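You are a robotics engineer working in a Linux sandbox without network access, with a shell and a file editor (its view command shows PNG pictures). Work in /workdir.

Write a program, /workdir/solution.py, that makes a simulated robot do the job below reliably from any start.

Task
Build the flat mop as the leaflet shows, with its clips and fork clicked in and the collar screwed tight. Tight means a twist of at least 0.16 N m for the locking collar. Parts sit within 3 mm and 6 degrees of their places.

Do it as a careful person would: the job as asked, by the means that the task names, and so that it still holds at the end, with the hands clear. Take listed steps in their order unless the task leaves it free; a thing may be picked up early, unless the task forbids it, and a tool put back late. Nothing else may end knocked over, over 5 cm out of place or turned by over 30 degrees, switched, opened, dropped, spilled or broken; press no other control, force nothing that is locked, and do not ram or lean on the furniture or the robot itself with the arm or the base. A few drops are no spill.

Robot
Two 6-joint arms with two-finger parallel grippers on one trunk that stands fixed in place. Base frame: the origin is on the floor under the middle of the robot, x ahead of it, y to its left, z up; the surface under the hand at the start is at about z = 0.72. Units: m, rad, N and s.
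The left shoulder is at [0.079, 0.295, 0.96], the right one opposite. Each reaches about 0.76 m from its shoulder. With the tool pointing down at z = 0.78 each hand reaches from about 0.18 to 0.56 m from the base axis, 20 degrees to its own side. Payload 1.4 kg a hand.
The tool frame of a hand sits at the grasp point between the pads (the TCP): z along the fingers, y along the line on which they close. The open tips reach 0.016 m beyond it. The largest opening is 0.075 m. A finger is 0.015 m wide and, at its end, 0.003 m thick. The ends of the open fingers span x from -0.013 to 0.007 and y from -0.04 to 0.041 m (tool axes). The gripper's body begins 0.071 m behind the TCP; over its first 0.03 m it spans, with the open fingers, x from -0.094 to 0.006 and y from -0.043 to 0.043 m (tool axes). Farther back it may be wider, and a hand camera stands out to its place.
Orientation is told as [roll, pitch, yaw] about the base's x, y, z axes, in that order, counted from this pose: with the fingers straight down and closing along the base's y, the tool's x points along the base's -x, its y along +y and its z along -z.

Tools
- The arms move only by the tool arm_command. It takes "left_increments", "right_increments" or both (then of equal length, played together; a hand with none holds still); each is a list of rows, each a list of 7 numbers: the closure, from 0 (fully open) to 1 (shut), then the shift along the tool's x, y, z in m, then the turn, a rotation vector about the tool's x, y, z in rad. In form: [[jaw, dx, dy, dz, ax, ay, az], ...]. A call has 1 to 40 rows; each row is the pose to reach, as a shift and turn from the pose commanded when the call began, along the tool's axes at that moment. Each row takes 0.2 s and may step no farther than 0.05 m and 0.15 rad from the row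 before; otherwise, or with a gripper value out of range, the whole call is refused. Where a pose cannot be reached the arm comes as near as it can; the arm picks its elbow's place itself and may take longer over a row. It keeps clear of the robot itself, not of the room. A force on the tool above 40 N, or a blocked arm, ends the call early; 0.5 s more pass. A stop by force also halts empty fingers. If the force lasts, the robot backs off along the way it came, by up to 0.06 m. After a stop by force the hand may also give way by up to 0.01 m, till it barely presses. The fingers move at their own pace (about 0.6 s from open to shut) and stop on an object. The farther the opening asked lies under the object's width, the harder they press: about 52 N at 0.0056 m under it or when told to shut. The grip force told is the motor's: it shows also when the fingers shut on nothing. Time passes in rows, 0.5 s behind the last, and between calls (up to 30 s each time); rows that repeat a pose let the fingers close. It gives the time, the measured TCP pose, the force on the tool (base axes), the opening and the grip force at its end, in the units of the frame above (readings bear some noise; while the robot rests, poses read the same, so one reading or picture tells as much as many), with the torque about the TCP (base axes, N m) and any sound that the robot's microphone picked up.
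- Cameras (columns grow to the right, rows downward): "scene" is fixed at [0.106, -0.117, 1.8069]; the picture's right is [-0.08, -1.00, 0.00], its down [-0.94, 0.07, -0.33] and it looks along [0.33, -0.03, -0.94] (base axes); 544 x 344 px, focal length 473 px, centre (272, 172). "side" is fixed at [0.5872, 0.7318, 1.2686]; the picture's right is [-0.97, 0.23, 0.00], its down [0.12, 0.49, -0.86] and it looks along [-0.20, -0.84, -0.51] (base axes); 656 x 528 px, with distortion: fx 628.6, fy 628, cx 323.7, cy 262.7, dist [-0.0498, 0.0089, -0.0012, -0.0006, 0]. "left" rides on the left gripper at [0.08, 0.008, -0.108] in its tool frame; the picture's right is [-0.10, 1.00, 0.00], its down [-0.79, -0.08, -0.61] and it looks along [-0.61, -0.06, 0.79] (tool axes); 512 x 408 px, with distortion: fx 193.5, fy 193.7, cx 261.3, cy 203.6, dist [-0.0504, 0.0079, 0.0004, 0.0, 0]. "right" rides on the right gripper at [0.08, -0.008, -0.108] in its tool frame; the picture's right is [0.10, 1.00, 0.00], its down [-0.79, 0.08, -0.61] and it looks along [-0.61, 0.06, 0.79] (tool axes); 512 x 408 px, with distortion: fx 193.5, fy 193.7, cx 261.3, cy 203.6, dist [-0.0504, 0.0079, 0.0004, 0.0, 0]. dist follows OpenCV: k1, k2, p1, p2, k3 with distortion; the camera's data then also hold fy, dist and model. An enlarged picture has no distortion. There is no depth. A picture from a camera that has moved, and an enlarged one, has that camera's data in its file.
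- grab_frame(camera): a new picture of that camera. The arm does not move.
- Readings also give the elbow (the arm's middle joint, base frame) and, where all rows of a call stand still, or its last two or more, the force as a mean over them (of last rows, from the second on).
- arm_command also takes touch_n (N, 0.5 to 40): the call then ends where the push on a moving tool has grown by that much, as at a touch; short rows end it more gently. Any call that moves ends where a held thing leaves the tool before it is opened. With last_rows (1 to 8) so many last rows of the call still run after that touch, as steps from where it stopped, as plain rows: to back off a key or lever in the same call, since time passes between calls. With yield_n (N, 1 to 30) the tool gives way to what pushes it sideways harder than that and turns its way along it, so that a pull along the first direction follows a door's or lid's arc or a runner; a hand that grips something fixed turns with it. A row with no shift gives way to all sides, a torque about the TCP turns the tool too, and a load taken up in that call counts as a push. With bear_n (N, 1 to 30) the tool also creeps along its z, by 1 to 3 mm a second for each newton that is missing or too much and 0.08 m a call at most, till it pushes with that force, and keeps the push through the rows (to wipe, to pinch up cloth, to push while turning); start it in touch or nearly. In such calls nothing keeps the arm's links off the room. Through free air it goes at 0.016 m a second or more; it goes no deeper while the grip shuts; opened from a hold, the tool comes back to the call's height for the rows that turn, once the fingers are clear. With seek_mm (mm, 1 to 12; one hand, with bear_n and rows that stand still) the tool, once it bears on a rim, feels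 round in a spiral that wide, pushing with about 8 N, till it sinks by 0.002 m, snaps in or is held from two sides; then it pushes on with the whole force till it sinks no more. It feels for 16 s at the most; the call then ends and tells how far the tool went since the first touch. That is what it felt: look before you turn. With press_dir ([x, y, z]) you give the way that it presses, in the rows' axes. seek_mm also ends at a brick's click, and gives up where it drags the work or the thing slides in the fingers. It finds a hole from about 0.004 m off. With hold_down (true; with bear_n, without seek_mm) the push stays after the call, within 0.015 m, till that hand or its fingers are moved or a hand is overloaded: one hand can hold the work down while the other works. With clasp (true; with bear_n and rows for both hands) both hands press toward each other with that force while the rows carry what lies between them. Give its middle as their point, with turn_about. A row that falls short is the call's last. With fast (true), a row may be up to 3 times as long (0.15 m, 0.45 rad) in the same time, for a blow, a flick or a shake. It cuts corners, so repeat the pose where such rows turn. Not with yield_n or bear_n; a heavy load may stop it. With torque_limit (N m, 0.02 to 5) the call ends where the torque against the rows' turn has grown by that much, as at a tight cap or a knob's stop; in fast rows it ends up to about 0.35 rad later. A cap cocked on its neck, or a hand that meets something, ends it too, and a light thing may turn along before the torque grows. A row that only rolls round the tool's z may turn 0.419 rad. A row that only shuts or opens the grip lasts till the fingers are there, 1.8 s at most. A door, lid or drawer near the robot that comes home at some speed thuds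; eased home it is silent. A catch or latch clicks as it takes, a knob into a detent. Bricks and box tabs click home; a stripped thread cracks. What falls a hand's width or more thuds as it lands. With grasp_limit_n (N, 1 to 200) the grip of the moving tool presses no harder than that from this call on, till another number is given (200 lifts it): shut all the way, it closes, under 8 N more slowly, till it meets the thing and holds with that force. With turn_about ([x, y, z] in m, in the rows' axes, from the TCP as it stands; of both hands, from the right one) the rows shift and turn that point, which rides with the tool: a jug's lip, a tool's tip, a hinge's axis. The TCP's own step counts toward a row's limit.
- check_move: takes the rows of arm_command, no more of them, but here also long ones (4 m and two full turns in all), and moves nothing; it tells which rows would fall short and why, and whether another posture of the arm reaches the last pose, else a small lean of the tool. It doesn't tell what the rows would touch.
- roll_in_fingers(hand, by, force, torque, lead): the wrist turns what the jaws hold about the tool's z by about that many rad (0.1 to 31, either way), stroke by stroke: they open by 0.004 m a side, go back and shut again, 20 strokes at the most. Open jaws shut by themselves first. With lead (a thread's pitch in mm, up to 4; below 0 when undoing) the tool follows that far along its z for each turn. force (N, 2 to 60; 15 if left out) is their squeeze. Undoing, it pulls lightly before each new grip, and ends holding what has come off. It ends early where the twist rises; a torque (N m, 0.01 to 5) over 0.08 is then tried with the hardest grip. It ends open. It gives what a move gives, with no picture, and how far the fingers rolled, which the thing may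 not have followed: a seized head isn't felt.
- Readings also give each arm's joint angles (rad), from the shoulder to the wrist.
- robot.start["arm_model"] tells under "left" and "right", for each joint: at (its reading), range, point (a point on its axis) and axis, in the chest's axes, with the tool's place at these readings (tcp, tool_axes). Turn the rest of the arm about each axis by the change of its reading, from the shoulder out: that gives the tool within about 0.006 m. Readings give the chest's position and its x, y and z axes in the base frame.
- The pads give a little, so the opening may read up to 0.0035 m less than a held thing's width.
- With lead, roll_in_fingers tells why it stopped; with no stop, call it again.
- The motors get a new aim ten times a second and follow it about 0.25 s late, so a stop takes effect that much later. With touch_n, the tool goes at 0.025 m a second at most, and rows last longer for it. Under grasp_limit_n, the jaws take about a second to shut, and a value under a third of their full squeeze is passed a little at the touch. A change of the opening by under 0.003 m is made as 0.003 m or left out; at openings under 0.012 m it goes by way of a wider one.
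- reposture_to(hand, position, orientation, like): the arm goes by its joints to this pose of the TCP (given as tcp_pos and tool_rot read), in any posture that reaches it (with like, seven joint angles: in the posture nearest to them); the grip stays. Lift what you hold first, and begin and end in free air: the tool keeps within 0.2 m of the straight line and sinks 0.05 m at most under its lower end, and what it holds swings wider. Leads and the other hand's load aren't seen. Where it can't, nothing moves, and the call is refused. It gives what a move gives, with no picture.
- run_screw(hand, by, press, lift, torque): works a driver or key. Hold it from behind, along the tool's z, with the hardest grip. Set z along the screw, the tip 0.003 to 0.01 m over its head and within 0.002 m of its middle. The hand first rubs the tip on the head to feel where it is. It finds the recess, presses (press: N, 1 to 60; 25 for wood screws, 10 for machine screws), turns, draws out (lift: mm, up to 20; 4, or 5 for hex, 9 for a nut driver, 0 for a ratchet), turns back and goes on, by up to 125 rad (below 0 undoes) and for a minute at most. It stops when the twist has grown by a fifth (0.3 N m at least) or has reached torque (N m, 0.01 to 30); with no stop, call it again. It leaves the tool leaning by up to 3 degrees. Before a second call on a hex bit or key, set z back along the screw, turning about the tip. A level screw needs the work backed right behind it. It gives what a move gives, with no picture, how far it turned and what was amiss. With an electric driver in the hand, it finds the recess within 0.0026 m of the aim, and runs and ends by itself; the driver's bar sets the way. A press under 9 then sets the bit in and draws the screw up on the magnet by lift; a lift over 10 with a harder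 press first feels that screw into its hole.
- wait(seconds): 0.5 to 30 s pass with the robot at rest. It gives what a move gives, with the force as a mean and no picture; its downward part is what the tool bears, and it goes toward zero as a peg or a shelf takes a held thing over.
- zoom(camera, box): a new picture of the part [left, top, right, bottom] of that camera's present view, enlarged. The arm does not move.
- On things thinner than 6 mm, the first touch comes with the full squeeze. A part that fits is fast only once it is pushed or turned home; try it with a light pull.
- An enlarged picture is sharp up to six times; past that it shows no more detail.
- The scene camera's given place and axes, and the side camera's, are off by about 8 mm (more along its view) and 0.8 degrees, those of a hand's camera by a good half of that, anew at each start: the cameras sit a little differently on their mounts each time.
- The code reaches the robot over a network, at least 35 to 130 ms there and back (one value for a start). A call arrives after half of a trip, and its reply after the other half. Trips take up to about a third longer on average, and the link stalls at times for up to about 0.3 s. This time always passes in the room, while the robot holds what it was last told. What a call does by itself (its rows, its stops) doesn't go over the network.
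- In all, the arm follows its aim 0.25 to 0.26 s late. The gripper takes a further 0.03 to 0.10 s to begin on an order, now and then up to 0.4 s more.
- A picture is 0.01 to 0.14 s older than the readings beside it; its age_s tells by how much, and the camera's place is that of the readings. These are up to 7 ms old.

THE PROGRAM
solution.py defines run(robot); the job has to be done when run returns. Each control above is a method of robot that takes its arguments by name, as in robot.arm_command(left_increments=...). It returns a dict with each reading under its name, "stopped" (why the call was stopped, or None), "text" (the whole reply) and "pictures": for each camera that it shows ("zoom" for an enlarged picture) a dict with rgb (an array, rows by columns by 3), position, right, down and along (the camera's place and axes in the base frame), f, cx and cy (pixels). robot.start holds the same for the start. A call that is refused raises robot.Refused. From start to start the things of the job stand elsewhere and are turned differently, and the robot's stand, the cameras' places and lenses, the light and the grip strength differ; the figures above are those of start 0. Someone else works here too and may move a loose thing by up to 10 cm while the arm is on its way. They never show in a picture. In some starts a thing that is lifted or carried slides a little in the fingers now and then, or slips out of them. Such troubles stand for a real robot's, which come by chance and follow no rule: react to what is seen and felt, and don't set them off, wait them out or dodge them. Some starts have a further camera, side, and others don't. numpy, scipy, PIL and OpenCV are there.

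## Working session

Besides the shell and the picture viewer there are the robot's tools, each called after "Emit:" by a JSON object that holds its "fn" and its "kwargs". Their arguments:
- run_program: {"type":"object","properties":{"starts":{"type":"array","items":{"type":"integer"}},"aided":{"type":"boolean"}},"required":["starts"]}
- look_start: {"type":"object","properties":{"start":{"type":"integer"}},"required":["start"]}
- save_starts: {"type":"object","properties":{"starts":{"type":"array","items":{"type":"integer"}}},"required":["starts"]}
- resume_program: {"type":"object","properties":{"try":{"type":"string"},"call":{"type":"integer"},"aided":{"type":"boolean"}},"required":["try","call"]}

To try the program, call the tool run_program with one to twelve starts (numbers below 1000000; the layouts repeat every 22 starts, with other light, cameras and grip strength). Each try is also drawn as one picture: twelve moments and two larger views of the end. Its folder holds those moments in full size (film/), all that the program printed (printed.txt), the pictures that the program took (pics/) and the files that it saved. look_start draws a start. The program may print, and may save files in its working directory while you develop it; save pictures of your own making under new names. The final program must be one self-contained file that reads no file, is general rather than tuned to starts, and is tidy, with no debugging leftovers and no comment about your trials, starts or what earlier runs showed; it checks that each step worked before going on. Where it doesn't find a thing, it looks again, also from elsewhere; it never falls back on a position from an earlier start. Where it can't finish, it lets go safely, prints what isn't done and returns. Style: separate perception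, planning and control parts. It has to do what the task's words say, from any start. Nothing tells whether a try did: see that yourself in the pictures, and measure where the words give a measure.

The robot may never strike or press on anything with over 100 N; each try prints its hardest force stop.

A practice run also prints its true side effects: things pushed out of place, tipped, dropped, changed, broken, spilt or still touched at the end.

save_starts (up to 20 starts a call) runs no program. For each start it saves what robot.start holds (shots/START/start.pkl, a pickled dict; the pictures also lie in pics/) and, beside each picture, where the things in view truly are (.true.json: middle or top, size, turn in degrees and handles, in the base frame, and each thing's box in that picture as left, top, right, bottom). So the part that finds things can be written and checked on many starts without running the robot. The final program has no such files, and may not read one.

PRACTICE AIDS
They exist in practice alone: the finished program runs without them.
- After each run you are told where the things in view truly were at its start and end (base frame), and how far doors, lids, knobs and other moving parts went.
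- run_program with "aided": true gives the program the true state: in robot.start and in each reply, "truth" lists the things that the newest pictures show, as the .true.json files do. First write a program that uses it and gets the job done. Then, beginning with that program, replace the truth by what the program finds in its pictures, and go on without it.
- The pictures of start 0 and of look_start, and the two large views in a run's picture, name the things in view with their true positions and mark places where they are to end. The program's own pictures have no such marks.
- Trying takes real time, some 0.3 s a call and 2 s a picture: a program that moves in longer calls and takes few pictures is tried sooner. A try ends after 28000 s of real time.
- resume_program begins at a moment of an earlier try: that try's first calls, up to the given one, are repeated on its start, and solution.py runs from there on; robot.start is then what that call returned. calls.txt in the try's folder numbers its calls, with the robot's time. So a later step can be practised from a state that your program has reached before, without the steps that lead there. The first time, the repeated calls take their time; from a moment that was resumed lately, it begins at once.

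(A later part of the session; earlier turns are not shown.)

```bash
cd /workdir; cat src/f_planning.py src/g_transfer.py
```

```text
# =============================================================================
# Planning: room to move
# =============================================================================

BODY_MARGIN = 3 * MM
LINK_BALLS = ([(1, Z * z, 0.05) for z in np.linspace(0, UPPER_ARM, 6)]
              + [(2, rot(-Y * FOREARM_BEND)[:, 2] * z + X * -0.02, 0.05) for z in np.linspace(0, FOREARM, 8)]
              + [(3, mm(0, 0, 20), 0.045), (3, mm(-60, 0, 74), 0.045), (3, mm(-60, 0, 30), 0.04)])
HAND_BALLS = [(6, mm(*point), radius * MM) for *point, radius in (
    (-44, 0, -165, 45), (-44, 0, -115, 50), (-70, 0, -70, 62), (-15, 0, -70, 62), (-20, 0, -20, 55),
    (20, 0, -122, 25), (55, 0, -122, 25), (91, 0, -121, 30))]
FURNITURE = [box((-0.15, -0.44, 0), (0.165, 0.44, 0.875)), box((-0.07, -0.05, 0), (0.03, 0.05, 2)),
             box((-1, -2, 0), (2, 2, TABLE_Z))]
JOINT_ROOM, SPARE_REACH, ACROSS = 0.05, 0.006, np.cos(58 * DEG)


def balls(frames, layout):
    """The centres (..., n, 3) and radii of balls that ride on an arm's links."""
    link, offset, radius = (np.array(column) for column in zip(*layout))
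    frames = frames[..., link, :, :]
    return (frames[..., :3, :3] @ offset[..., None])[..., 0] + frames[..., :3, 3], radius


class Space:
    """The room that one arm has among solids and beside the other arm."""

    def __init__(self, hand, calibration, solids, other_joints):
        self.hand, self.calibration, self.solids = hand, calibration, FURNITURE + list(solids)
        self.other = balls(links(other_hand(hand), other_joints), LINK_BALLS + HAND_BALLS)

    def strain(self, poses):
        """For tool poses (..., 4, 4): 0 with room in all joints, more near a limit, infinite out of reach."""
        q, spare = self.calibration.posture(self.hand, poses)
        room = np.delete(np.minimum(q - JOINT_LOW, JOINT_HIGH - q), 2, axis=-1).min(axis=-1)
        strain = ramp(room, 0.3, JOINT_ROOM) ** 2 + ramp(spare, 0.05, SPARE_REACH) ** 2 + 10 * ramp(spare, 0.026, SPARE_REACH) ** 2
        return np.where((room > JOINT_ROOM) & (spare > SPARE_REACH), strain, np.inf)

    def clearance(self, q, width, load=None, enough=0.03):
        """For joint angles (m, 6): how far arm, hand and load (points in the tool frame) stay from everything."""
        frames = links(self.hand, np.atleast_2d(q))
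        local = hand_cloud(width) if load is None else np.vstack([hand_cloud(width), load])
        centres, radii = balls(frames, LINK_BALLS[2:])
        points = np.concatenate([centres, local @ frames[:, 6, :3, :3].transpose(0, 2, 1) + frames[:, 6, None, :3, 3]], 1)
        radii = np.r_[radii, np.full(len(BODY_CLOUD), BODY_MARGIN), np.zeros(len(local) - len(BODY_CLOUD))]
        low, high = (points - radii[:, None]).min(axis=1) - enough, (points + radii[:, None]).max(axis=1) + enough
        least = np.full(len(points), enough)
        for solid in self.solids:
            near = ((solid.low < high) & (solid.high > low)).all(axis=1)
            if near.any():
                least[near] = np.minimum(least[near], (solid.distance(points[near]) - radii).min(axis=1))
        outer = np.r_[:len(LINK_BALLS) - 2, len(LINK_BALLS) - 2:len(radii):7]
        apart = cdist(points[:, outer].reshape(-1, 3), self.other[0]).reshape(len(points), len(outer), -1)
        return np.minimum(least, (apart - radii[outer, None] - self.other[1]).min(axis=(1, 2)) - 0.015)

    def clearance_at(self, poses, width, load=None):
        """The clearance at tool poses (..., 4, 4)."""
        q = inverse(self.hand, poses)[0]
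        return self.clearance(q.reshape(-1, 6), width, load).reshape(q.shape[:-1])

    def admits(self, tool, width):
        """Whether the hand can be at a pose, if only just."""
        return self.calibration.posture(self.hand, tool)[1] > 0 and self.clearance_at(tool, width) > -3 * MM

    def route(self, start, goal, width, load, margin):
        """Joint angles to pass through from start to goal, or None: the shortest free way in a lazy roadmap."""
        ends = np.array([start, goal])
        tools = forward(self.hand, ends)
        allowed = np.minimum(self.clearance(ends, width, load), margin) - 2 * MM
        nodes = [start, goal]
        for T in tools:
            inward = unit((ARM_BASE[self.hand] - T[:3, 3]) * (1, 1, 0))
            for step in (0.04 * Z, 0.09 * Z, 0.16 * Z + 0.04 * inward, 0.1 * Z + 0.1 * inward, -0.07 * T[:3, 2],
                         -0.14 * T[:3, 2]):
                q, spare = inverse(self.hand, shift(step) @ T)
                nodes += [q] if spare > 0 else []
        chance = np.random.default_rng(0)
        nodes += list(start + (goal - start) * chance.random((60, 1))
                      + chance.normal((0, -0.35, 0, 0, 0, 0), (0.35, 0.3, 0.3, 0.3, 0.2, 0.3), (60, 6)))
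        nodes = np.clip(nodes, JOINT_LOW + 0.05, JOINT_HIGH - 0.05)
        nodes[:, 2] = np.maximum(nodes[:, 2], FOREARM_BEND + 0.35)
        nodes[:2] = ends

        def free(q):
            places = forward(self.hand, q)[:, None, :3, 3]
            needed = (allowed + 0.15 * np.linalg.norm(places - tools[:, :3, 3], axis=-1)).min(axis=1)
            return self.clearance(q, width, load) > np.minimum(needed, margin)

        nodes = nodes[np.r_[True, True, free(nodes[2:])]]
        length = joint_distance(nodes[:, None], nodes)
        cost, checked = length + 0.05, set()
        for _ in range(300):
            before = dijkstra(cost, indices=0, return_predecessors=True)[1]
            if before[1] < 0:
                break
            path = [1]
            while path[0] != 0:
                path.insert(0, before[path[0]])
            for a, b in zip(path, path[1:]):
                if (a, b) not in checked:
                    checked.add((a, b))
                    if not free(np.linspace(nodes[a], nodes[b], int(length[a, b] / 0.015) + 3)[1:-1]).all():
                        cost[a, b] = cost[b, a] = np.inf
                        break
            else:
                return nodes[path]
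        return None


def joint_distance(a, b):
    """About how far the hand's parts travel between two postures."""
    return np.linalg.norm((a - b) * (0.5, 0.5, 0.45, 0.25, 0.18, 0.12), axis=-1)


def other_hand(hand):
    return HANDS[hand == "left"]


def parked(hand, inward=-0.35):
    """Joint angles with the arm folded back, its camera looking down, and turned that far toward the middle."""
    return np.array([-inward if hand == "left" else inward, -0.75, 2.2, 1.05, 0, 0])


def viewpoints(space, target, distances, width, across=0 * Z, count=400):
    """Free joint angles at which the hand's camera sees a target past the fingers, the nearest distances first.

    The line of sight may be asked to run across a direction.
    """
    chance, sight, found = np.random.default_rng(1), unit((-0.35, 0, 0.94)), []
    for distance in distances:
        yaws = heading(target - ARM_BASE[space.hand]) + chance.uniform(-1.4, 1.4, count)
        R = spins(Z, yaws) @ spins(-Y, chance.uniform(-0.5, 0.9, count)) @ TOOL_DOWN
        poses = transforms(R, target - R @ (CAMERA + distance * sight))
        poses = poses[(space.strain(poses) < 0.7) & (np.abs(R @ sight @ across) < ACROSS)][:40]
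        if len(poses):
            found += list(inverse(space.hand, poses[space.clearance_at(poses, width) >= 0.03])[0])
        if len(found) >= 25:
            break
    return found


def beside(space, tool, load, point):
    """A pose near the tool's from which its camera sees the most around a point past the load and the fingers."""
    poses = np.array([shift(offset) @ tool for offset in np.vstack([ring(r, 0.006, 12) for r in (0.035, 0.05)])])
    solids = finger_solids(load.width) + [load.kind.hull.moved(load.pose)]
    spots = np.vstack([point + ring(0.012, z, 8) for z in (0, -0.022)])
    unseen = np.array([hidden(solids, CAMERA, apply(inv(T), spots), 2 * MM).mean() for T in poses])
    cost = 3 * unseen + 0.3 * space.strain(poses) + 10 * np.linalg.norm((poses - tool)[:, :3, 3], axis=1)
    return poses[np.where(space.clearance_at(poses, load.width, load.cloud) > 5 * MM, cost, np.inf).argmin()]
# =============================================================================
# Planning: how a part gets to its seat
# =============================================================================

HOVER, STAND_OFF, FINGER_GAP = mm(4, 60, 20)
REGRASP_COST = 2.5
HAND_OUTLINE = hand_cloud(0.03)[ConvexHull(hand_cloud(0.03)).vertices]


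@dataclass(eq=False)
class Station:
    """A pose in which a part lies or may be put, the shift that frees it from there, and what a visit costs extra."""
    pose: np.ndarray
    out: np.ndarray
    seat: np.ndarray = None
    final: bool = False
    cost: float = 0.0


@dataclass
class Visit:
    """A hand at a station, with the part's pose there and the grasp on it."""
    hand: str
    station: Station
    pose: np.ndarray
    grasp: Grasp

    @property
    def tool(self):
        return self.pose @ self.grasp.tool


def seat_stations(world, step):
    return [Station(world.plate @ seat, -(step.depth + HOVER) * (world.plate @ seat)[:3, :3] @ step.way, seat, True)
            for seat in world.free_seats(step)]


def free_spots(world, radius, most, without=None):
    """Bare places on the table with that much room around them, spread out, the roomiest first."""
    room = cv2.distanceTransform(world.bare.astype(np.uint8), cv2.DIST_L2, 3)[::5, ::5].ravel() * CELL
    places = GRID[::5, ::5].reshape(-1, 2)
    keep = (room > radius) & (np.abs(places[:, 0] - 0.45) < 0.19) & (np.abs(places[:, 1]) < 0.5)
    places = np.c_[places[keep], np.full(keep.sum(), TABLE_Z + 0.01)]
    apart = np.min([solid.distance(places) for solid in world.obstacles(without)], axis=0)
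    spots = []
    for k in np.argsort(-np.minimum(apart, 0.07) + 0.1 * np.abs(places[:, 0] - 0.42) + 0.03 * np.abs(places[:, 1])):
        if apart[k] > radius + 0.012 and all(np.linalg.norm(places[k] - spot) > 0.07 for spot in spots):
            spots.append(places[k])
    return spots[:most]


def relay_stations(world, kind, without=None, overturned=False):
    """Where a part can be put down to be taken anew; one that lies overturned may have to be laid on its side."""
    spots = free_spots(world, 0.012 + min(kind.radius / 2, 0.025), 14, without)
    places = list(itertools.product(spots, kind.rests[:2 if kind is FORK else 1]))
    if overturned:
        places += itertools.product(spots[:5], kind.rests[2:])
    poses = [shift((*spot[:2], 0)) @ turn(Z * yaw) @ rest for spot, rest in places
             for yaw in np.arange(0, max(kind.period if rest[2, 2] > 0.99 else 6.28, 0.1), 30 * DEG)]
    if kind is TUBE:
        solids = world.obstacles(without) + FURNITURE[:1]
        poses = [T for T in poses if all(solid.distance(apply(T, kind.cloud)).min() > 0.02 for solid in solids)]
    if kind is COLLAR:
        poses.append(world.stand.pose @ shift(STAND_HEIGHT * Z))
    return [Station(T, 0.02 * Z, cost=5.0 * (kind is TUBE)) for T in poses]


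class Transfer:
    """Finds the cheapest chain of grasps over stations to a seat. Collisions are checked only where it matters."""

    def __init__(self, kind, stations, spaces, grasps):
        self.stations, self.spaces, self.grasps = stations, spaces, grasps
        self.parts = np.array([station.pose for station in stations])[:, None] @ kind.twins
        self.holds = np.array([grasp.tool for grasp in grasps])
        self.final = np.array([station.final for station in stations])
        self.outs = np.array([station.out for station in stations])
        self.cost = np.full((len(spaces), *self.parts.shape[:2], len(grasps)), np.inf)
        self.checked = np.zeros(self.cost.shape, bool)
        heights = (np.einsum("vi,gij->vgj", part[:, 2], self.holds) for part in self.parts)
        index = np.nonzero([(z[..., 2] < 0.2) & ((z[..., :3] @ HAND_OUTLINE.T).min(-1) + z[..., 3] > TABLE_Z) for z in heights])
        tools = self.parts[index[:2]] @ self.holds[index[2]]
        tilt, sight = np.arccos(np.clip(-tools[:, 2, 2], -1, 1)), np.arccos(-tools[:, 2, :3] @ unit(PADS - CAMERA))
        awkward = (tilt**2 + 0.6 * ramp(sight, 50 * DEG, 90 * DEG)) * (1 + self.final[index[0]])
        awkward += 4 * (kind is CLIP) * self.final[index[0]] * ramp(sight, 70 * DEG, 78 * DEG)
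        awkward += np.array([grasp.cost for grasp in grasps])[index[2]] / 2
        awkward += np.array([station.cost for station in stations])[index[0]]
        for cost, space in zip(self.cost, spaces):
            cost[index] = awkward + space.strain(self.ways(tools, self.outs[index[0]])).max(axis=1) * 0.6

    @staticmethod
    def ways(tools, outs):
        """For tool poses at stations (n, 4, 4): these, and the ends of the ways with the part and without it."""
        poses = np.repeat(tools[:, None], 3, axis=1)
        poses[:, 1, :3, 3] += outs
        poses[:, 2, :3, 3] -= STAND_OFF * tools[:, :3, 2]
        return poses

    def check(self, h, s, g, rank):
        """Adds the collisions to the costs of a hand's most promising visits at a station, among grasps like g."""
        width, space = self.grasps[g].width, self.spaces[h]
        unlike = np.array([grasp.width != width for grasp in self.grasps])
        rank = np.where(self.checked[h, s] | unlike, np.inf, self.cost[h, s] + rank)
        rank[:, g] -= 0.3
        order = np.argsort(rank, axis=None)[:8]
        v, g = np.unravel_index(order[np.isfinite(rank.ravel()[order])], rank.shape)
        there, shut, opened = self.ways(self.parts[s, v] @ self.holds[g], self.outs[s]).swapaxes(0, 1)
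        clear = np.minimum(space.clearance_at(np.linspace(there, shut, 3), width),
                           space.clearance_at(np.linspace(there, opened, 3), width + FINGER_GAP)).min(axis=0)
        self.cost[h, s, v, g] += np.where(clear > 0.5 * MM, ramp(clear, 5 * MM, 0), np.inf)
        self.checked[h, s, v, g] = True

    def first_visit(self, starts=1, held=None):
        """The visit that picks the part up at one of the first stations or, given (hand, grasp) as indices, puts it down."""
        for _ in range(400):
            visits = self.cost.min(axis=2)
            value = np.where(self.final, 0, np.inf)
            for _ in range(4):
                carried = (visits + value[:, None]).min(axis=1)
                value = np.where(self.final, 0, REGRASP_COST + (visits + carried[:, None]).min(axis=(0, 2)))
            carried = (visits + value[:, None]).min(axis=1)
            chain, s, grip = [], value[:starts].argmin(), held
            self.total = carried[held] if held else value[s] - REGRASP_COST
            if not np.isfinite(self.total):
                break
            while not chain or not self.final[s]:
                if grip is None:
                    grip = np.unravel_index((visits[:, s] + carried).argmin(), carried.shape)
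                    chain.append((grip[0], s, grip[1], carried[grip[0]]))
                (h, g), before = grip, s
                s = (visits[h, :, g] + value).argmin()
                chain.append((h, s, g, visits[h, before] if len(chain) else np.where(np.arange(len(self.grasps)) == g, 0, np.inf)))
                grip = None
            open_ones = [(h, s, g, rank) for h, s, g, rank in chain if not self.checked[h, s, self.cost[h, s, :, g].argmin(), g]]
            if not open_ones:
                self.chain = [Visit(self.spaces[h].hand, self.stations[s], self.parts[s, self.cost[h, s, :, g].argmin()],
                                    self.grasps[g]) for h, s, g, _ in chain]
                return self.chain[0]
            for entry in open_ones:
                self.check(*entry)
        raise Trouble("no way to the seat was found")


def spaces_for(world, without=None):
    return [Space(hand, world.calibration, world.obstacles(without), parked(other_hand(hand))) for hand in HANDS]


def goals(world, step, kind, T, without=None):
    """The stations for a part that has the pose T. Without a step, any place where it stands as usual will do."""
    relays = relay_stations(world, kind, without, overturned=T[2, 2] < -0.3)
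    if step:
        return seat_stations(world, step) + relays
    return [replace(station, final=abs(station.pose[2, 2] - kind.rests[0][2, 2]) < 0.1) for station in relays]


def plan_pick(world, step, thing):
    """The visit that takes a loose part on its way to a step's seat, or aside.

    Where there is no other way, the fingers come crooked to a part with flat sides, which turns as they close.
    """
    kind, starts = thing.kind, [Station(thing.pose, thing.out)]
    if kind in (FORK, PIN) and thing.hull.low[2] < TABLE_Z + 4 * MM:
        pivot = apply(thing.pose @ kind.grasps[0].tool, PADS)
        starts += [Station(turn(Z * a * DEG, pivot) @ thing.pose, thing.out, cost=2 + abs(a) / 10)
                   for a in (-33, -22, -11, 11, 22, 33)]
    stations = starts + goals(world, step, kind, thing.pose, thing if step else None)
    return Transfer(kind, stations, spaces_for(world, thing), kind.grasps).first_visit(len(starts))


def plan_place(world, step, load):
    """The visit that puts a held part into a step's seat, or down on the way there, or aside.

    If there is no such way, the part is set down leaning, as little as will do.
    """
    for goal, lean in [(step, 0)] + [(None, a * DEG) for a in (0, 8, -8, 16, -16, 30, -30, 50, -50)]:
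        grasps = [Grasp(inv(turn(Y * lean, PADS) @ load.pose), load.width)] + load.kind.grasps
        with suppress(Trouble):
            transfer = Transfer(load.kind, goals(world, goal, load.kind, load.lay), spaces_for(world), grasps)
            visit = transfer.first_visit(held=(HANDS.index(load.hand), 0))
            T = visit.tool @ load.pose
            rise = np.subtract(*(apply(A, load.kind.hull.corners)[:, 2].min() for A in (visit.pose, T)))
            return Visit(load.hand, visit.station, shift(rise * Z) @ T, load.grasp)
    raise Trouble(f"there is no place for the {load.kind.name}")


def plan_clearing(world, step, thing):
    """The loose neighbour that keeps the hands from a part."""
    others = [other for other in world.loose if other is not thing and other.kind is not TUBE]
    for other in sorted(others, key=lambda other: np.linalg.norm(other.middle - thing.middle))[:3]:
        cleared = copy(world)
        cleared.loose = [kept for kept in world.loose if kept is not other]
        with suppress(Trouble):
            plan_pick(cleared, step, thing)
            return other
    raise Trouble(f"no hand can take the {thing.kind.name}")


def plan_press(world, step, seat):
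    """The visit in which fingertips push a part into its seat with the least give in the arm."""
    part, choices = world.plate @ seat, []
    way = part[:3, :3] @ step.way
    for space in spaces_for(world):
        for T in part @ step.kind.twins:
            tools = T @ np.array([press.tool for press in step.presses])
            for press, tool, strain in zip(step.presses, tools, space.strain(tools) + space.strain(shift(-0.03 * way) @ tools)):
                if strain < np.inf:
                    lead = give(space.hand, inverse(space.hand, tool)[0], apply(tool, FINGER_REACH * Z), -20 * Z)
                    choices.append((10 * np.abs(lead).max() + 0.3 * strain, space, Visit(space.hand, None, T, press)))
    for _, space, visit in sorted(choices, key=lambda choice: choice[0]):
        poses = np.array([shift(-back * way) @ visit.tool for back in mm(7, 30)])
        if space.clearance_at(poses, visit.grasp.width).min() > 4 * MM:
            return visit
    raise Trouble(f"no hand can push on the {step.kind.name}")


def plan_orbit(world, collar):
    """The hand and its poses, in the collar's frame, for the longest clockwise stroke round the tube."""
    yaws, best = np.arange(360, 0, -6) * DEG, (0, None, None)
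    for space in spaces_for(world):
        for tilt in np.r_[-80:-40:5, 45:81:5] * DEG:
            R = spins(Z, yaws) @ rot(-Y * tilt) @ TOOL_DOWN
            local = transforms(R, COLLAR_GRIP * Z - R @ PADS)
            strain = space.strain(collar @ local)
            free = strain < 0.8
            if free.sum() > best[0]:
                poses = collar @ local[free]
                clear = np.minimum(space.clearance_at(poses, COLLAR_WIDTH + FINGER_GAP),
                                   space.clearance_at(poses @ shift(-0.04 * Z), COLLAR_WIDTH + FINGER_GAP))
                free[free] = clear > 6 * MM
                smooth = np.abs(np.diff(inverse(space.hand, collar @ local)[0], axis=0, append=0)).max(axis=1) < 0.3
                smooth[-1] = True
                for start in np.flatnonzero(free):
                    count = np.argmin(np.r_[np.roll(free & np.roll(smooth, 1), -start)[:25], False])
                    if count > best[0]:
                        best = count, space.hand, np.roll(local, -start, axis=0)[:count]
    if best[0] < 4:
        raise Trouble("no hand can turn the collar")
    return best[1:]
```

```bash
cd /workdir; cat src/h_control.py src/i_worker.py
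```

```text
# =============================================================================
# Control: the arms
# =============================================================================

ROW_SHIFT, ROW_TURN, MOST_ROWS, MOST_CALLS = 0.04, 0.11, 40, 20


def eased(count):
    """Shares of a way for that many rows, the first and last ones shorter."""
    steps = np.minimum(np.minimum(np.arange(count), np.arange(count)[::-1]) + 1.0, 2)
    return np.cumsum(steps) / steps.sum()


def joint_rows(hand, start, goal, pace=1.0):
    shares = np.linspace(0, 1, 41)
    T = forward(hand, start + np.outer(shares, goal - start))
    turns = Rotation.from_matrix(T[1:, :3, :3] @ T[:-1, :3, :3].transpose(0, 2, 1)).magnitude()
    effort = np.maximum(np.linalg.norm(np.diff(T[:, :3, 3], axis=0), axis=1) / ROW_SHIFT, turns / ROW_TURN) / pace
    effort = np.r_[0, np.cumsum(effort + 1e-9)]
    shares = np.interp(eased(int(effort[-1]) + 2) * effort[-1], effort, shares)
    return list(forward(hand, start + np.outer(shares, goal - start)))


class Arm:
    """One soft arm. It is told true poses, which its calibration turns into those of its readings.

    Its aim is the pose last commanded; the sounds heard during its calls are kept.
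    """

    def __init__(self, link, hand, calibration):
        self.link, self.hand, self.calibration = link, hand, calibration
        self.closure, self.aim, self.heard = 1 - self.width / WIDEST, self.reading, []

    def read(self, name):
        return np.array(self.link.readings[f"{self.hand}_{name}"], float)

    @property
    def reading(self):
        return pose(Rotation.from_euler("xyz", self.read("tool_rot")).as_matrix() @ TOOL_DOWN, self.read("tcp_pos"))

    @property
    def tool(self):
        return self.calibration.tool(self.hand, self.reading)

    @property
    def joints(self):
        return inverse(self.hand, self.tool)[0]

    @property
    def width(self):
        return float(self.read("gripper_width"))

    @property
    def push(self):
        """The force that the tool exerts."""
        return -self.read("wrist_force")

    def posture(self, tool=None):
        """The joint readings, now or when the tool has this pose."""
        return (inverse(self.hand, self.reading) if tool is None else self.calibration.posture(self.hand, tool))[0]

    def play(self, aims, may_stop=False):
        """Runs through the aims in as many calls as they need; tells whether nothing stopped the arm."""
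        for _ in range(MOST_CALLS):
            steps = inv(self.aim) @ np.array(aims[:MOST_ROWS])
            turns = Rotation.from_matrix(steps[:, :3, :3]).as_rotvec()
            count = np.argmax(np.r_[np.linalg.norm(turns, axis=1), np.inf] > 2)
            rows = np.c_[np.full(len(steps), np.clip(self.closure, 0, 1)), steps[:, :3, 3], turns][:count]
            reply = self.link.call("arm_command", **{f"{self.hand}_increments": rows.tolist()})
            self.heard += re.findall(r"heard: (.*)", reply["text"])
            self.aim, aims = aims[count - 1], aims[count:]
            if reply["stopped"] or "out of reach" in reply["text"]:
                self.aim = self.reading
                aims = aims and joint_rows(self.hand, self.posture(), inverse(self.hand, aims[0])[0]) + aims[1:]
            if reply["stopped"] and not may_stop:
                raise Trouble(f"the {self.hand} arm {reply['stopped']}")
            if reply["stopped"] or not aims:
                return not reply["stopped"]
        raise Trouble(f"the {self.hand} arm does not get there")

    def follow(self, postures, pace=1.0, may_stop=False):
        postures = [inverse(self.hand, self.aim)[0], *postures]
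        aims = [T for a, b in zip(postures, postures[1:]) for T in joint_rows(self.hand, a, b, pace)]
        return self.play(aims + aims[-1:] * 2, may_stop)

    def travel(self, route):
        self.follow([np.clip(self.posture(T), JOINT_LOW + 0.02, JOINT_HIGH - 0.02) for T in forward(self.hand, route[1:])])

    def slide(self, tool, step=0.012):
        """Goes straight to a pose, keeping the lead that the joints' aims have now."""
        start, q = self.tool, self.posture()
        lead, way = inverse(self.hand, self.aim)[0] - q, gap(start, tool)
        count = int(max(np.linalg.norm(way[:3]) / step, np.linalg.norm(way[3:]) / (0.6 * ROW_TURN),
                        np.abs(self.posture(tool) - q).max() / (8 * step))) + 1
        aims = [forward(self.hand, self.posture(nudge(start, way * (k + 1) / count)) + lead) for k in range(count)]
        self.play(aims + aims[-1:] * 2)

    def exert(self, force, point, torque=0 * Z, anchor=None):
        """Leans on what the hand touches so as to exert about this force at a point; tells whether the arm could."""
        q = self.posture(anchor)
        return self.follow([q + give(self.hand, q, point, force, torque)], 0.3, may_stop=True)

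    def relax(self):
        self.follow([self.posture()], 0.4)

    def open_to(self, width):
        self.closure = 1 - min(width, WIDEST) / WIDEST
        self.play([self.aim])

    def clicked(self):
        return any("snap" in sound or "click" in sound for sound in self.heard[-1:])

    @contextmanager
    def way_back(self, width=None):
        """If the work within fails, the hand goes back to where it is now, first opening to the width if one is given."""
        start = self.tool
        try:
            yield
        except Trouble:
            self.relax()
            if width:
                self.open_to(width)
            self.slide(start, 0.006)
            raise


class Approach:
    """Stops of an arm near one pose, each with a run-up in which every joint moves as it will along the way.

    So play and friction act alike at each stop, and what the aim must lead by is learnt from the earlier ones.
    """

    def __init__(self, arm, tool, way):
        back = arm.posture(shift(-0.012 * unit(way)) @ tool) - arm.posture(tool)
        self.arm, self.way, self.leads = arm, unit(way), []
        self.run_up = np.where(back < -0.002, -1, 1) * np.clip(np.abs(back), 0.018, 0.07)

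    def settle(self, tool, tolerance=np.inf, point=PADS):
        """Comes to the pose, again and again till a point of the tool is that near its line."""
        arm, goal = self.arm, self.arm.posture(tool)
        for attempt in range(6):
            aim = goal + (np.mean(self.leads[-4:], axis=0) if self.leads else 0)
            arm.follow([aim + self.run_up, aim + self.run_up, aim], 0.5)
            self.leads.append(aim - arm.posture())
            miss = apply(arm.tool, point) - apply(tool, point)
            note("   settle", miss * 1000)
            if np.hypot(np.linalg.norm(np.cross(miss, self.way)), miss @ self.way / 4) < tolerance * (1 + attempt / 4):
                break
            if attempt > 1 and np.linalg.norm(miss) > 6 * MM:
                raise Trouble(f"something holds up the {arm.hand} hand")


class Link:
    """The connection to the robot, with its newest readings."""

    def __init__(self, robot):
        self.robot, self.readings = robot, robot.start

    def call(self, name, **arguments):
        try:
            reply = getattr(self.robot, name)(**arguments)
        except self.robot.Refused as refusal:
            raise Trouble(f"{name} was refused: {refusal}") from refusal
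        if "left_tcp_pos" in reply:
            self.readings = reply
        return reply
# =============================================================================
# Control: looking around, taking and putting down
# =============================================================================

class Worker:
    """Moves the arms among the things on the table and keeps the world up to date."""

    def __init__(self, robot):
        self.link, calibration = Link(robot), Calibration()
        self.arms = {hand: Arm(self.link, hand, calibration) for hand in HANDS}
        self.cameras, self.world = Cameras(self.link, self.arms), World(calibration)
        self.load = None
        self.unknown, self.mistaken = [], []
        self.looked_from = {hand: [parked(hand)] for hand in HANDS}

    def space(self, hand):
        return Space(hand, self.world.calibration, self.world.obstacles() + self.unknown, self.arms[other_hand(hand)].joints)

    def cargo(self, hand):
        return self.load.cloud if self.load and self.load.hand == hand else None

    def travel(self, hand, joints):
        arm, space = self.arms[hand], self.space(hand)
        for margin in mm(22, 13, 7):
            route = space.route(arm.joints, joints, arm.width, self.cargo(hand), margin)
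            if route is not None:
                return arm.travel(route)
        raise Trouble(f"the {hand} arm finds no free way")

    def park(self, *hands):
        for hand in hands:
            if joint_distance(self.arms[hand].joints, parked(hand)) > 0.03:
                self.travel(hand, parked(hand))

    @contextmanager
    def overlooking(self, hand):
        """Turns a parked hand's camera to the middle of the table for a while."""
        self.travel(hand, parked(hand, 0.3))
        yield
        self.park(hand)

    def go(self, hand, tool):
        self.park(other_hand(hand))
        self.travel(hand, inverse(hand, tool)[0])

    def free_hands(self, point):
        """The hands that hold nothing, the one nearer to a point first."""
        return sorted((hand for hand in HANDS if self.cargo(hand) is None), key=lambda hand: np.linalg.norm(point - ARM_BASE[hand]))

    def look_at(self, target, distances, hands=None, across=0 * Z):
        """Brings a hand's camera to a target, from a posture unlike the last ones; gives the hand."""
        for hand in hands or self.free_hands(target):
            self.park(other_hand(hand))
            choices = viewpoints(self.space(hand), target, distances, self.arms[hand].width, across)
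            if choices:
                earlier = self.looked_from[hand]
                earlier.append(max(choices, key=lambda q: min(np.linalg.norm(q - other) for other in earlier[-4:])))
                self.travel(hand, earlier[-1])
                return hand
        raise Trouble("no hand gets a view of the place")

    @contextmanager
    def keeping_high(self):
        """Keeps the arms above the parts, while it is not known where they lie."""
        self.unknown = [box((0.15, -1, 0), (1, 1, TABLE_Z + 0.085))]
        if self.world.stand:
            self.unknown.append(drum(((0.04, 0), (0.04, 0.23)), self.world.stand.pose, 12))
        try:
            yield
        finally:
            self.unknown = []

    def wake(self):
        """Parks the arms over whatever lies below them, and fits the cameras and the arms to the scene."""
        world, cameras = self.world, self.cameras
        for hand, arm in self.arms.items():
            self.unknown = [box((0.3, -1, 0), (1, 1, min(arm.tool[2, 3] - 0.03, 0.99)))]
            world.wall = min(-0.62, arm.tool[1, 3] - 0.1)
            if arm.width < WIDEST - 2 * MM:
                arm.open_to(WIDEST)
            self.park(hand)
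        wide = cameras.balance("scene")
        world.calibration.loosen_plate(0, find_plate(cameras, wide))
        seen, mounted = world.plate, {}
        for hand in HANDS:
            with self.overlooking(hand), suppress(Trouble):
                cameras.balance(hand)
                mounted[hand] = cameras.fit_mount(hand)
                sight_plate(cameras, world, hand, 0.05)
        wide.camera = cameras.mounts["scene"] = shift((world.plate - seen)[:3, 3]) @ cameras.mounts["scene"]
        views = cameras.tiles("scene") + [cameras.look("right")]
        world.leaflet = find_leaflet([wide, views[-1]], world.plate)
        world.stand = next(iter(search(STAND, views, world.built_things(), 1, doubt=6)), None)
        world.wall = right_edge(bare_table(views))
        with self.keeping_high():
            for hand, count in itertools.product(HANDS[::-1], range(4)):
                with suppress(Trouble):
                    self.look_at(world.plate[:3, 3], (0.25, 0.3, 0.36, 0.43, 0.5), [hand])
                    mounted[hand] = mounted[hand] or cameras.fit_mount(hand)
                    sight_plate(cameras, world, hand, 0.03 if count < 2 else 0.012)
            self.park(*HANDS)

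    def outlooks(self):
        """Sets of views of the table: from the scene camera first, then from the hands at more and more places."""
        cameras = self.cameras
        views = cameras.tiles("scene")
        self.world.bare = bare_table(views + [cameras.look("right")])
        yield views
        for hand in HANDS[::-1]:
            with self.overlooking(hand):
                views = cameras.tiles(hand)
            yield views
        for y, x in itertools.product((-0.42, -0.12, 0.18), (0.35, 0.6)):
            with suppress(Trouble):
                with self.keeping_high():
                    hand = self.look_at(np.array([x, y, TABLE_Z]), (0.3, 0.36, 0.43, 0.5))
                yield [cameras.look(hand, table_patch((x - 0.16, x + 0.16), (y - 0.18, y + 0.18)))]

    def relocate_plate(self):
        """Finds the plate anew with the scene camera, whose place is then corrected by a hand's view of it."""
        world, cameras = self.world, self.cameras
        seen = PLATE.twin_near(find_plate(cameras, cameras.look("scene")), world.plate)
        world.calibration.loosen_plate(0.02, seen)
        for hand in self.free_hands(seen[:3, 3]):
            with self.overlooking(hand), suppress(Trouble):
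                sight_plate(cameras, world, hand, 0.03)
                break
        correction = nudge(shift(seen[:3, 3]), gap(seen, world.plate) * (1, 1, 1, 0, 0, 1)) @ shift(-seen[:3, 3])
        cameras.mounts["scene"] = correction @ cameras.mounts["scene"]

    def survey(self, kinds, rests=1):
        """Finds the plate, the stand and the loose parts of these kinds, in the first so many of their rests."""
        world = self.world
        self.park(*HANDS)
        world.loose = []
        self.relocate_plate()
        found = {kind: [] for kind in (STAND, TUBE, CLIP, COLLAR, PIN, FORK, SOCKET) if kind in kinds or kind is STAND}
        for views in self.outlooks():
            known = world.built_things() + [world.leaflet] * bool(world.leaflet)
            for kind in found:
                count = max(kinds.count(kind), 1)
                if kind is TUBE and found[STAND]:
                    found[TUBE] = find_tube(views, found[STAND][0], known, rests != 1)
                elif sum(thing.score > GOOD for thing in found[kind]) < count:
                    found[kind] = search(kind, views, known, count, rests, found=found[kind], mistaken=self.mistaken)
                known += [thing for thing in found[kind][:count] if thing.score > FAINT]
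            world.stand = next((thing for thing in known if thing.kind is STAND), world.stand)
            world.loose = [thing for thing in known if thing.kind in kinds and thing in found[thing.kind]]
            if found[STAND] and sum(thing.score > GOOD for thing in world.loose) == len(kinds):
                break
        world.wall = min([world.wall] + [thing.hull.low[1] - 0.04 for thing in world.fixtures() + world.loose
                                         if thing.score > GOOD and thing.kind is not LEAFLET])

    def examine(self, thing):
        """Measures a loose thing's pose from nearby."""
        hand = self.look_at(thing.middle, (0.17, 0.21, 0.26, 0.32, 0.4))
        self.measure(thing, hand, 0.025)

    def measure(self, thing, hand, radius):
        try:
            seen = sight_thing(self.cameras, self.world, hand, thing, radius).pose
        except Trouble:
            self.mistaken.append(thing)
            raise
        thing.pose = thing.kind.twin_near(seen, thing.pose)

    def pick(self, visit, thing):
        """Takes a part as a visit says, after a close look at it; tells whether it lay as the visit supposed."""
        arm, planned = self.arms[visit.hand], thing.pose
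        self.park(other_hand(arm.hand))
        arm.open_to(visit.grasp.width + FINGER_GAP)
        hover = visit.tool @ shift(-STAND_OFF * Z)
        self.go(arm.hand, hover)
        approach = Approach(arm, hover, hover[:3, 2])
        approach.settle(hover)
        self.measure(thing, arm.hand, 0.02)
        tool = thing.pose @ inv(planned) @ visit.tool
        change = gap(visit.tool, tool)
        if np.linalg.norm(change[:3]) > 10 * MM or np.linalg.norm(change[3:]) > 6 * DEG:
            return False
        approach.settle(tool @ shift(-STAND_OFF * Z), 1 * MM)
        with arm.way_back(visit.grasp.width + FINGER_GAP):
            for back, allowed in mm((30, 9), (10, 7), (0, 5.5)):
                arm.slide(tool @ shift(-back * Z), 0.006)
                note("pick miss", gap(tool @ shift(-back * Z), arm.tool)[:3] * 1000)
                if np.linalg.norm(gap(arm.tool, tool @ shift(-back * Z))[:3]) > allowed:
                    raise Trouble(f"the fingers met something on the way to the {thing.kind.name}")
            off = gap(shift(PADS), inv(arm.tool) @ tool @ shift(PADS)) * (1, 0, 1, 0, 1, 0)
            arm.open_to(0)
            if abs(arm.width + 1.5 * MM - visit.grasp.width) > 5 * MM:
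                raise Trouble(f"the fingers missed the {thing.kind.name}")
        self.world.loose.remove(thing)
        in_hand = nudge(shift(PADS), off) @ shift(-PADS) @ inv(visit.grasp.tool)
        self.load = Load(arm.hand, thing.kind, visit.grasp.width, thing.pose, in_hand, in_hand)
        arm.slide(shift(visit.station.out) @ arm.tool, 0.008)
        self.check_load()
        return True

    def holds(self):
        return self.load is not None and abs(self.arms[self.load.hand].width + 1.5 * MM - self.load.width) < 8 * MM

    def check_load(self, also=()):
        """Measures how the part sits in the fingers; gives the view, which also holds the further points."""
        load, arm = self.load, self.arms[self.load.hand]
        if not self.holds():
            raise Trouble(f"the {load.kind.name} has slipped out of the fingers")
        corners = apply(arm.tool @ load.pose, load.kind.hull.corners)
        view = self.cameras.look(load.hand, np.vstack([around(point, 0.012) for point in (*corners, *also)]))
        self.load = sight_load(view, arm.tool, load, self.world.blockers())
        return view

    def let_go(self):
        """Opens the fingers and draws them back."""
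        load, self.load = self.load, None
        arm = self.arms[load.hand]
        arm.open_to(load.width + FINGER_GAP * 0.8)
        arm.slide(arm.tool @ shift(-STAND_OFF * Z), 0.008)

    def put_down(self, visit):
        """Sets the held part down at a station on the way, and looks where it has come to lie."""
        arm = self.arms[visit.hand]
        self.go(arm.hand, shift(visit.station.out) @ visit.tool)
        with suppress(Trouble):
            self.check_load()
        tool = visit.pose @ inv(self.load.pose)
        Approach(arm, tool, -Z).settle(shift(0.01 * Z) @ tool, 2 * MM)
        arm.slide(shift(-3 * MM * Z) @ tool, 0.002)
        note("down", gap(tool, arm.tool)[:3] * 1000, arm.push)
        arm.relax()
        thing = Thing(self.load.kind, self.load.kind.twin_near(visit.station.pose, visit.pose))
        self.let_go()
        self.world.loose.append(thing)
        self.measure(thing, arm.hand, 0.01)
```

```bash
cd /workdir; cat src/j_fitter.py
```

```text
# =============================================================================
# Control: fitting the parts
# =============================================================================

SNAPPING = CLIP, FORK
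HOPS = [mm((0, 0), (1.4, 0), (-1.4, 0)), mm((0, 0), (2.8, 0), (-2.8, 0), (0, 1.3), (0, -1.3)),
        mm((1.4, 1.3), (-1.4, -1.3), (1.4, -1.3), (-1.4, 1.3))]
PIN_HOPS = [[hop] for hop in mm((0, 0), (1.1, 0), (-1.1, 0), (0, 1), (0, -1), (0, 0), (2.2, 0), (-2.2, 0))]
COLLAR_HOPS = [mm((0, 0))] * 3


@dataclass
class Fitting:
    """A part that has been let go in its seat: whether it clicked, and whether it has been found to be home."""
    step: Step
    visit: Visit
    clicked: bool
    secured: bool = False


class Fitter(Worker):
    """Puts parts into their seats."""

    def __init__(self, robot):
        super().__init__(robot)
        self.last = None

    def lacking(self, step, seat):
        """How far the held part still has to go to a seat's pose, by the arm's readings."""
        return (seat - self.arms[self.load.hand].tool @ self.load.pose)[:3, 3] @ seat[:3, :3] @ step.way

    def advance(self, step, seat, depth, pace=0.003):
        """Moves the held part along its way till it should have entered that deep; gives how deep it has."""
        arm, way = self.arms[self.load.hand], seat[:3, :3] @ step.way
        arm.slide(shift((self.lacking(step, seat) - step.depth + depth) * way) @ arm.tool, pace)
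        return step.depth - self.lacking(step, seat)

    def line_up(self, step, visit, tolerance=0.55 * MM):
        """Brings the held part by sight to just before its seat; gives the seat's pose and the approach."""
        arm, before, seat = self.arms[visit.hand], shift(-(step.depth + HOVER) * step.way), visit.pose
        tip = step.way * (step.kind.hull.corners @ step.way).max()
        way = seat[:3, :3] @ step.way
        target = shift(-6 * MM * way) @ seat @ before @ inv(self.load.pose)
        self.go(arm.hand, shift(-0.008 * way) @ target)
        approach, planned = Approach(arm, target, way), self.load.gripped
        for attempt in range(5):
            approach.settle(target, 0.45 * MM if attempt else np.inf, apply(self.load.pose, tip))
            close_up = self.check_load(also=[apply(seat @ before, tip) + 0.012 * way])
            plate = sight_plate(self.cameras, self.world, arm.hand, 0 if attempt else 0.01, [close_up], self.load)
            part = arm.tool @ self.load.pose
            seat = step.kind.twin_near(plate @ visit.station.seat, part)
            target = seat @ before @ inv(self.load.pose)
            miss = apply(inv(seat @ before) @ part, tip) - tip
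            aside, lean = np.linalg.norm(np.cross(miss, step.way)), np.linalg.norm(gap(part, seat)[3:])
            note("line", attempt, miss * 1000, gap(part, seat)[3:] / DEG)
            home = step.kind.twin_near(self.world.plate @ visit.station.seat, part) @ inv(self.load.pose)
            if self.load.gripped is not planned and not self.space(arm.hand).admits(home, self.load.width):
                raise Trouble(f"the {step.kind.name} has slid too far in the fingers")
            if aside < tolerance * (1 + attempt / 4) and lean < 1.5 * DEG and abs(miss @ step.way) < 2 * MM:
                break
        return seat, approach

    def line_up_collar(self, step, visit):
        """Brings the collar over the tube, whose top it would hide from there and is so seen from beside it."""
        arm, before = self.arms[visit.hand], shift((step.depth + HOVER) * Z)
        top = apply(self.world.plate @ TUBE_SEAT, TUBE_LENGTH * Z)
        look = beside(self.space(arm.hand), visit.pose @ before @ inv(self.load.pose), self.load, top)
        self.go(arm.hand, shift(0.01 * Z) @ look)
        approach = Approach(arm, look, -Z)
        approach.settle(look)
        view = self.check_load(also=[top - 0.04 * Z, *around(top, 0.015)])
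        plate = self.world.plate
        with suppress(Trouble):
            plate = sight_plate(self.cameras, self.world, arm.hand, 0.01, (), self.load)
        view.camera = self.cameras.pose(arm.hand)
        tube = sight_tube(view, plate @ TUBE_SEAT, Thing(COLLAR, arm.tool @ self.load.pose).solids)
        seat = COLLAR.twin_near(tube @ inv(TUBE_SEAT) @ COLLAR_SEAT, visit.pose)
        target = seat @ before @ inv(self.load.pose)
        arm.slide(shift(0.008 * Z) @ target)
        approach.settle(target, 0.5 * MM)
        return seat, approach

    def probe(self, step, seat, depth=12 * MM):
        """Tries the held part in the opening that it stands before; gives the seat's pose if it goes in that deep."""
        arm, entered = self.arms[self.load.hand], self.advance(step, seat, depth)
        note("IN", step.kind.name, "entered", entered * 1000, "of", depth * 1000, arm.push)
        if entered < depth - 5 * MM:
            arm.exert(4 * seat[:3, :3] @ step.way, apply(arm.tool, PADS))
            entered = step.depth - self.lacking(step, seat)
            note("  nudged", entered * 1000, arm.push)
        return seat if entered > depth - 6.5 * MM else None

    def centre_collar(self, seat, tolerance):
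        """Moves the collar aside till the tube's knob, seen through it, is in its middle."""
        arm, height = self.arms[self.load.hand], apply(seat @ inv(COLLAR_SEAT) @ TUBE_SEAT, TUBE_LENGTH * Z)[2]
        for _ in range(4):
            view = self.check_load()
            lip = apply(arm.tool @ self.load.pose, COLLAR_LIP * Z)
            knob = sight_knob(view, np.r_[lip[:2], height])
            note("  knob", None if knob is None else (knob - lip) * 1000)
            if knob is None or np.linalg.norm((knob - lip)[:2]) < tolerance:
                return
            arm.slide(shift((knob - lip) * (1, 1, 0)) @ arm.tool)

    def probe_collar(self, step, seat):
        """Lowers the collar over the knob and then over the tube's shoulder, on which its lip may land."""
        for depth in mm(14, 28):
            if self.probe(step, seat, depth) is None:
                return None
            self.centre_collar(seat, 1.2 * MM)
        for _ in range(4):
            self.advance(step, seat, 37 * MM)
            self.centre_collar(seat, 0.6 * MM)
            if self.probe(step, seat, 53 * MM) is not None:
                return seat
            self.arms[self.load.hand].relax()
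        return None

    def probe_pin(self, step, seat):
        """Tries the pin in one hole after the other. The light plate gives way if it sticks, so each is checked by sight."""
        on_plate = min(step.seats, key=lambda T: np.linalg.norm(gap(self.world.plate @ T, seat)))
        for depth in mm(7, 17, 29, 41):
            self.advance(step, seat, depth)
            self.world.calibration.loosen_plate(3 * MM)
            with suppress(Trouble):
                seat = sight_plate(self.cameras, self.world, self.load.hand, 0.012, (), self.load) @ on_plate
            note("IN pin entered", (step.depth - self.lacking(step, seat)) * 1000, "of", depth * 1000, self.arms[self.load.hand].push @ seat[:3, :3])
            if step.depth - self.lacking(step, seat) < depth - 3.8 * MM:
                return None
        return seat

    def enter(self, step, visit):
        """Feels for the opening: a part that lands on the rim is lifted and tried a little aside. Gives the seat."""
        arm = self.arms[visit.hand]
        probe = {PIN: self.probe_pin, COLLAR: self.probe_collar}.get(step.kind, self.probe)
        for hops in {PIN: PIN_HOPS, COLLAR: COLLAR_HOPS}.get(step.kind, HOPS):
            seat, approach = (self.line_up_collar if step.kind is COLLAR else self.line_up)(step, visit)
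            start = arm.tool
            sideways = np.c_[unit(np.cross(start[:3, 1], approach.way)), start[:3, 1]]
            for hop in hops:
                if hop.any():
                    note("hop", hop * 1000)
                    approach.settle(shift(sideways @ hop) @ start, 0.5 * MM)
                with arm.way_back():
                    entered = probe(step, seat)
                if entered is not None:
                    return entered
                arm.relax()
                arm.slide(shift(-0.004 * approach.way) @ start, 0.004)
            self.world.calibration.loosen_plate(2 * MM)
        raise Trouble(f"the {step.kind.name} does not go in")

    def lower_socket(self, step, seat):
        """Lowers the socket to the fork's floor, past the low walls on which it may land."""
        arm = self.arms[self.load.hand]
        start, lacks = arm.tool, []
        for aside in mm(0, 2.5, -2.5, 4.5, -4.5, 0):
            if lacks:
                arm.slide(shift(aside * seat[:3, 1]) @ start, 0.003)
            self.advance(step, seat, step.depth + 2 * MM)
            arm.exert(-5 * Z, apply(arm.tool, PADS))
            lacks.append(self.lacking(step, seat))
            note("LACK", aside * 1000, lacks[-1] * 1000, arm.push)
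            arm.relax()
            if lacks[-1] < max(2.3 * MM, lacks[0] - 3.5 * MM):
                break

    def bear(self, arm, point, forces):
        """Presses down harder and harder till there is a click."""
        for force in forces:
            if arm.clicked() or not arm.exert(-force * Z, apply(arm.tool, point)):
                break
            note("PRESS", force, apply(arm.tool, point) * 1000, arm.push, arm.heard)
        arm.relax()

    def press(self, step, seat, short=0.0):
        """Pushes a part that lies that far short of its seat home with the fingertips; gives the hand and if it clicked."""
        visit = plan_press(self.world, step, seat)
        arm, on_plate = self.arms[visit.hand], inv(self.world.plate) @ visit.tool
        way = visit.pose[:3, :3] @ step.way
        self.park(other_hand(arm.hand))
        arm.open_to(visit.grasp.width)
        self.go(arm.hand, shift(0.025 * Z - (short + 0.015) * way) @ visit.tool)
        approach = Approach(arm, visit.tool, way)
        approach.settle(shift(0.012 * Z - (short + 0.013) * way) @ visit.tool)
        tool = sight_plate(self.cameras, self.world, arm.hand, 0.01) @ on_plate
        approach.settle(shift(-(short + 0.012) * way) @ tool, 1 * MM)
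        arm.heard = []
        with arm.way_back():
            arm.slide(shift(4 * MM * way) @ tool, 0.003)
            note("pushed", gap(tool, arm.tool)[:3] * 1000, arm.push)
            if step.kind is not PIN:
                self.bear(arm, FINGER_REACH * Z, (8, 16, 22, 28, 34))
        arm.slide(shift(-0.025 * way) @ arm.tool, 0.008)
        return arm.hand, arm.clicked()

    def push_in(self, step, seat):
        """Takes the held part from the opening to the end of its way."""
        arm, way = self.arms[self.load.hand], seat[:3, :3] @ step.way
        if step.kind is SOCKET:
            return self.lower_socket(step, seat)
        if self.lacking(step, seat) > 2 * MM:
            self.advance(step, seat, *((step.depth - 0.02, 0.005) if step.kind is COLLAR else (step.depth + 2 * MM,)))
        note("LACK", self.lacking(step, seat) * 1000, arm.push)
        if step.kind in SNAPPING:
            return self.bear(arm, PADS, (9, 14, 18))
        arm.exert((2 if step.kind is PIN else 5) * way, apply(arm.tool, PADS))
        note("LACK", self.lacking(step, seat) * 1000, arm.push, arm.heard)
        arm.relax()

    def insert(self, step, visit):
        """Takes the held part to its seat, pushes it in and lets it go."""
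        arm = self.arms[visit.hand]
        arm.heard = []
        seat = self.enter(step, visit)
        try:
            self.push_in(step, seat)
        except Trouble as trouble:
            print(f"While the {step.kind.name} went in, {trouble}.")
            arm.relax()
        self.world.built.append((step.kind, visit.station.seat))
        self.last = Fitting(step, visit, step.kind in SNAPPING and arm.clicked())
        self.let_go()

    def inspect(self, step, seat, hand=None, looks=3):
        """A fitted part's pose in its seat's frame, as a hand sees it from where it is or from elsewhere; or None."""
        world = self.world
        middle = apply(world.plate @ seat, step.kind.middle)
        across = (world.plate @ seat)[:3, :3] @ step.way * (step.kind is PIN)
        for _ in range(looks):
            if not hand or abs(unit(middle - self.cameras.pose(hand)[:3, 3]) @ across) > ACROSS:
                hand = self.look_at(middle, (0.16, 0.2, 0.25, 0.3, 0.36, 0.45), across=across)
            world.calibration.loosen_plate(3 * MM)
            plate = sight_plate(self.cameras, world, hand, 0.02)
            corners = apply(plate @ seat, step.kind.hull.corners)
            view = self.cameras.look(hand, np.vstack([around(corner, 0.012) for corner in corners]))
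            others = [Thing(kind, plate @ at) for kind, at in [(PLATE, np.eye(4))] + world.built if at is not seat]
            blockers = [solid for thing in others + world.loose + [world.stand] for solid in thing.solids]
            fit = sight_seated(view, step, plate @ seat, blockers)
            _seated(view, step, plate @ seat, fit, blockers)
            if fit.score > 0.35:
                return inv(plate @ seat) @ fit.pose
            hand = None
        return None

    def square_pin(self, visit):
        """Pinches the pin's head once more, which turns it flat."""
        arm, tool = self.arms[visit.hand], visit.station.seat @ visit.grasp.tool
        self.park(other_hand(arm.hand))
        arm.open_to(visit.grasp.width + FINGER_GAP)
        hover = self.world.plate @ tool @ shift(-0.03 * Z)
        self.go(arm.hand, hover)
        approach = Approach(arm, hover, hover[:3, 2])
        approach.settle(hover)
        tool = sight_plate(self.cameras, self.world, arm.hand, 0.01) @ tool
        approach.settle(tool @ shift(-0.012 * Z), 0.6 * MM)
        with arm.way_back(visit.grasp.width + FINGER_GAP):
            arm.slide(tool, 0.004)
            arm.open_to(0)
            arm.open_to(visit.grasp.width + FINGER_GAP * 0.8)
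        arm.slide(arm.tool @ shift(-STAND_OFF * Z), 0.008)

    def finish(self, fitting, off):
        """Gives a part that lies so in its seat what it still needs; gives the hand that did it, or None."""
        step, visit = fitting.step, fitting.visit
        short = -off[:3, 3] @ step.way
        if step.kind in SNAPPING and not fitting.clicked:
            hand, fitting.clicked = self.press(step, visit.station.seat, max(short, 0))
            return hand
        if step.kind is PIN and (short > 1.8 * MM or abs(wrap(rotvec(off[:3, :3])[0], np.pi / 2)) > 4 * DEG):
            if short > 1.8 * MM:
                self.press(step, visit.station.seat, short)
            self.square_pin(visit)
            return visit.hand
        return None

    def secure(self, hand=None):
        """Sees to it that the part fitted last is home. One that can't be got there counts as loose again."""
        world, fitting = self.world, self.last
        step, seat = fitting.step, fitting.visit.station.seat
        for attempt in range(4):
            off = self.inspect(step, seat, hand, 1 if fitting.clicked else 3)
            helper = off is not None and attempt < 3 and self.finish(fitting, off)
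            if not helper:
                break
            hand = helper
        no_socket = step.kind is PIN and self.inspect(STEP_OF[SOCKET], SOCKET_SEAT, hand) is None
        fitting.secured = not no_socket and (fitting.clicked or off is not None and -off[:3, 3] @ step.way < step.slack)
        if fitting.secured:
            return
        del world.built[-1 - no_socket:]
        self.last, T = None, world.plate @ seat
        if off is None:
            raise Trouble(f"the {step.kind.name} is not in its seat")
        part = Thing(step.kind, T @ off, out=-(step.depth + off[:3, 3] @ step.way + 0.01) * T[:3, :3] @ step.way)
        world.loose.append(part)
        if no_socket:
            self.pick(plan_pick(world, None, part), part)
            raise Trouble("the socket has fallen out of the fork")
```

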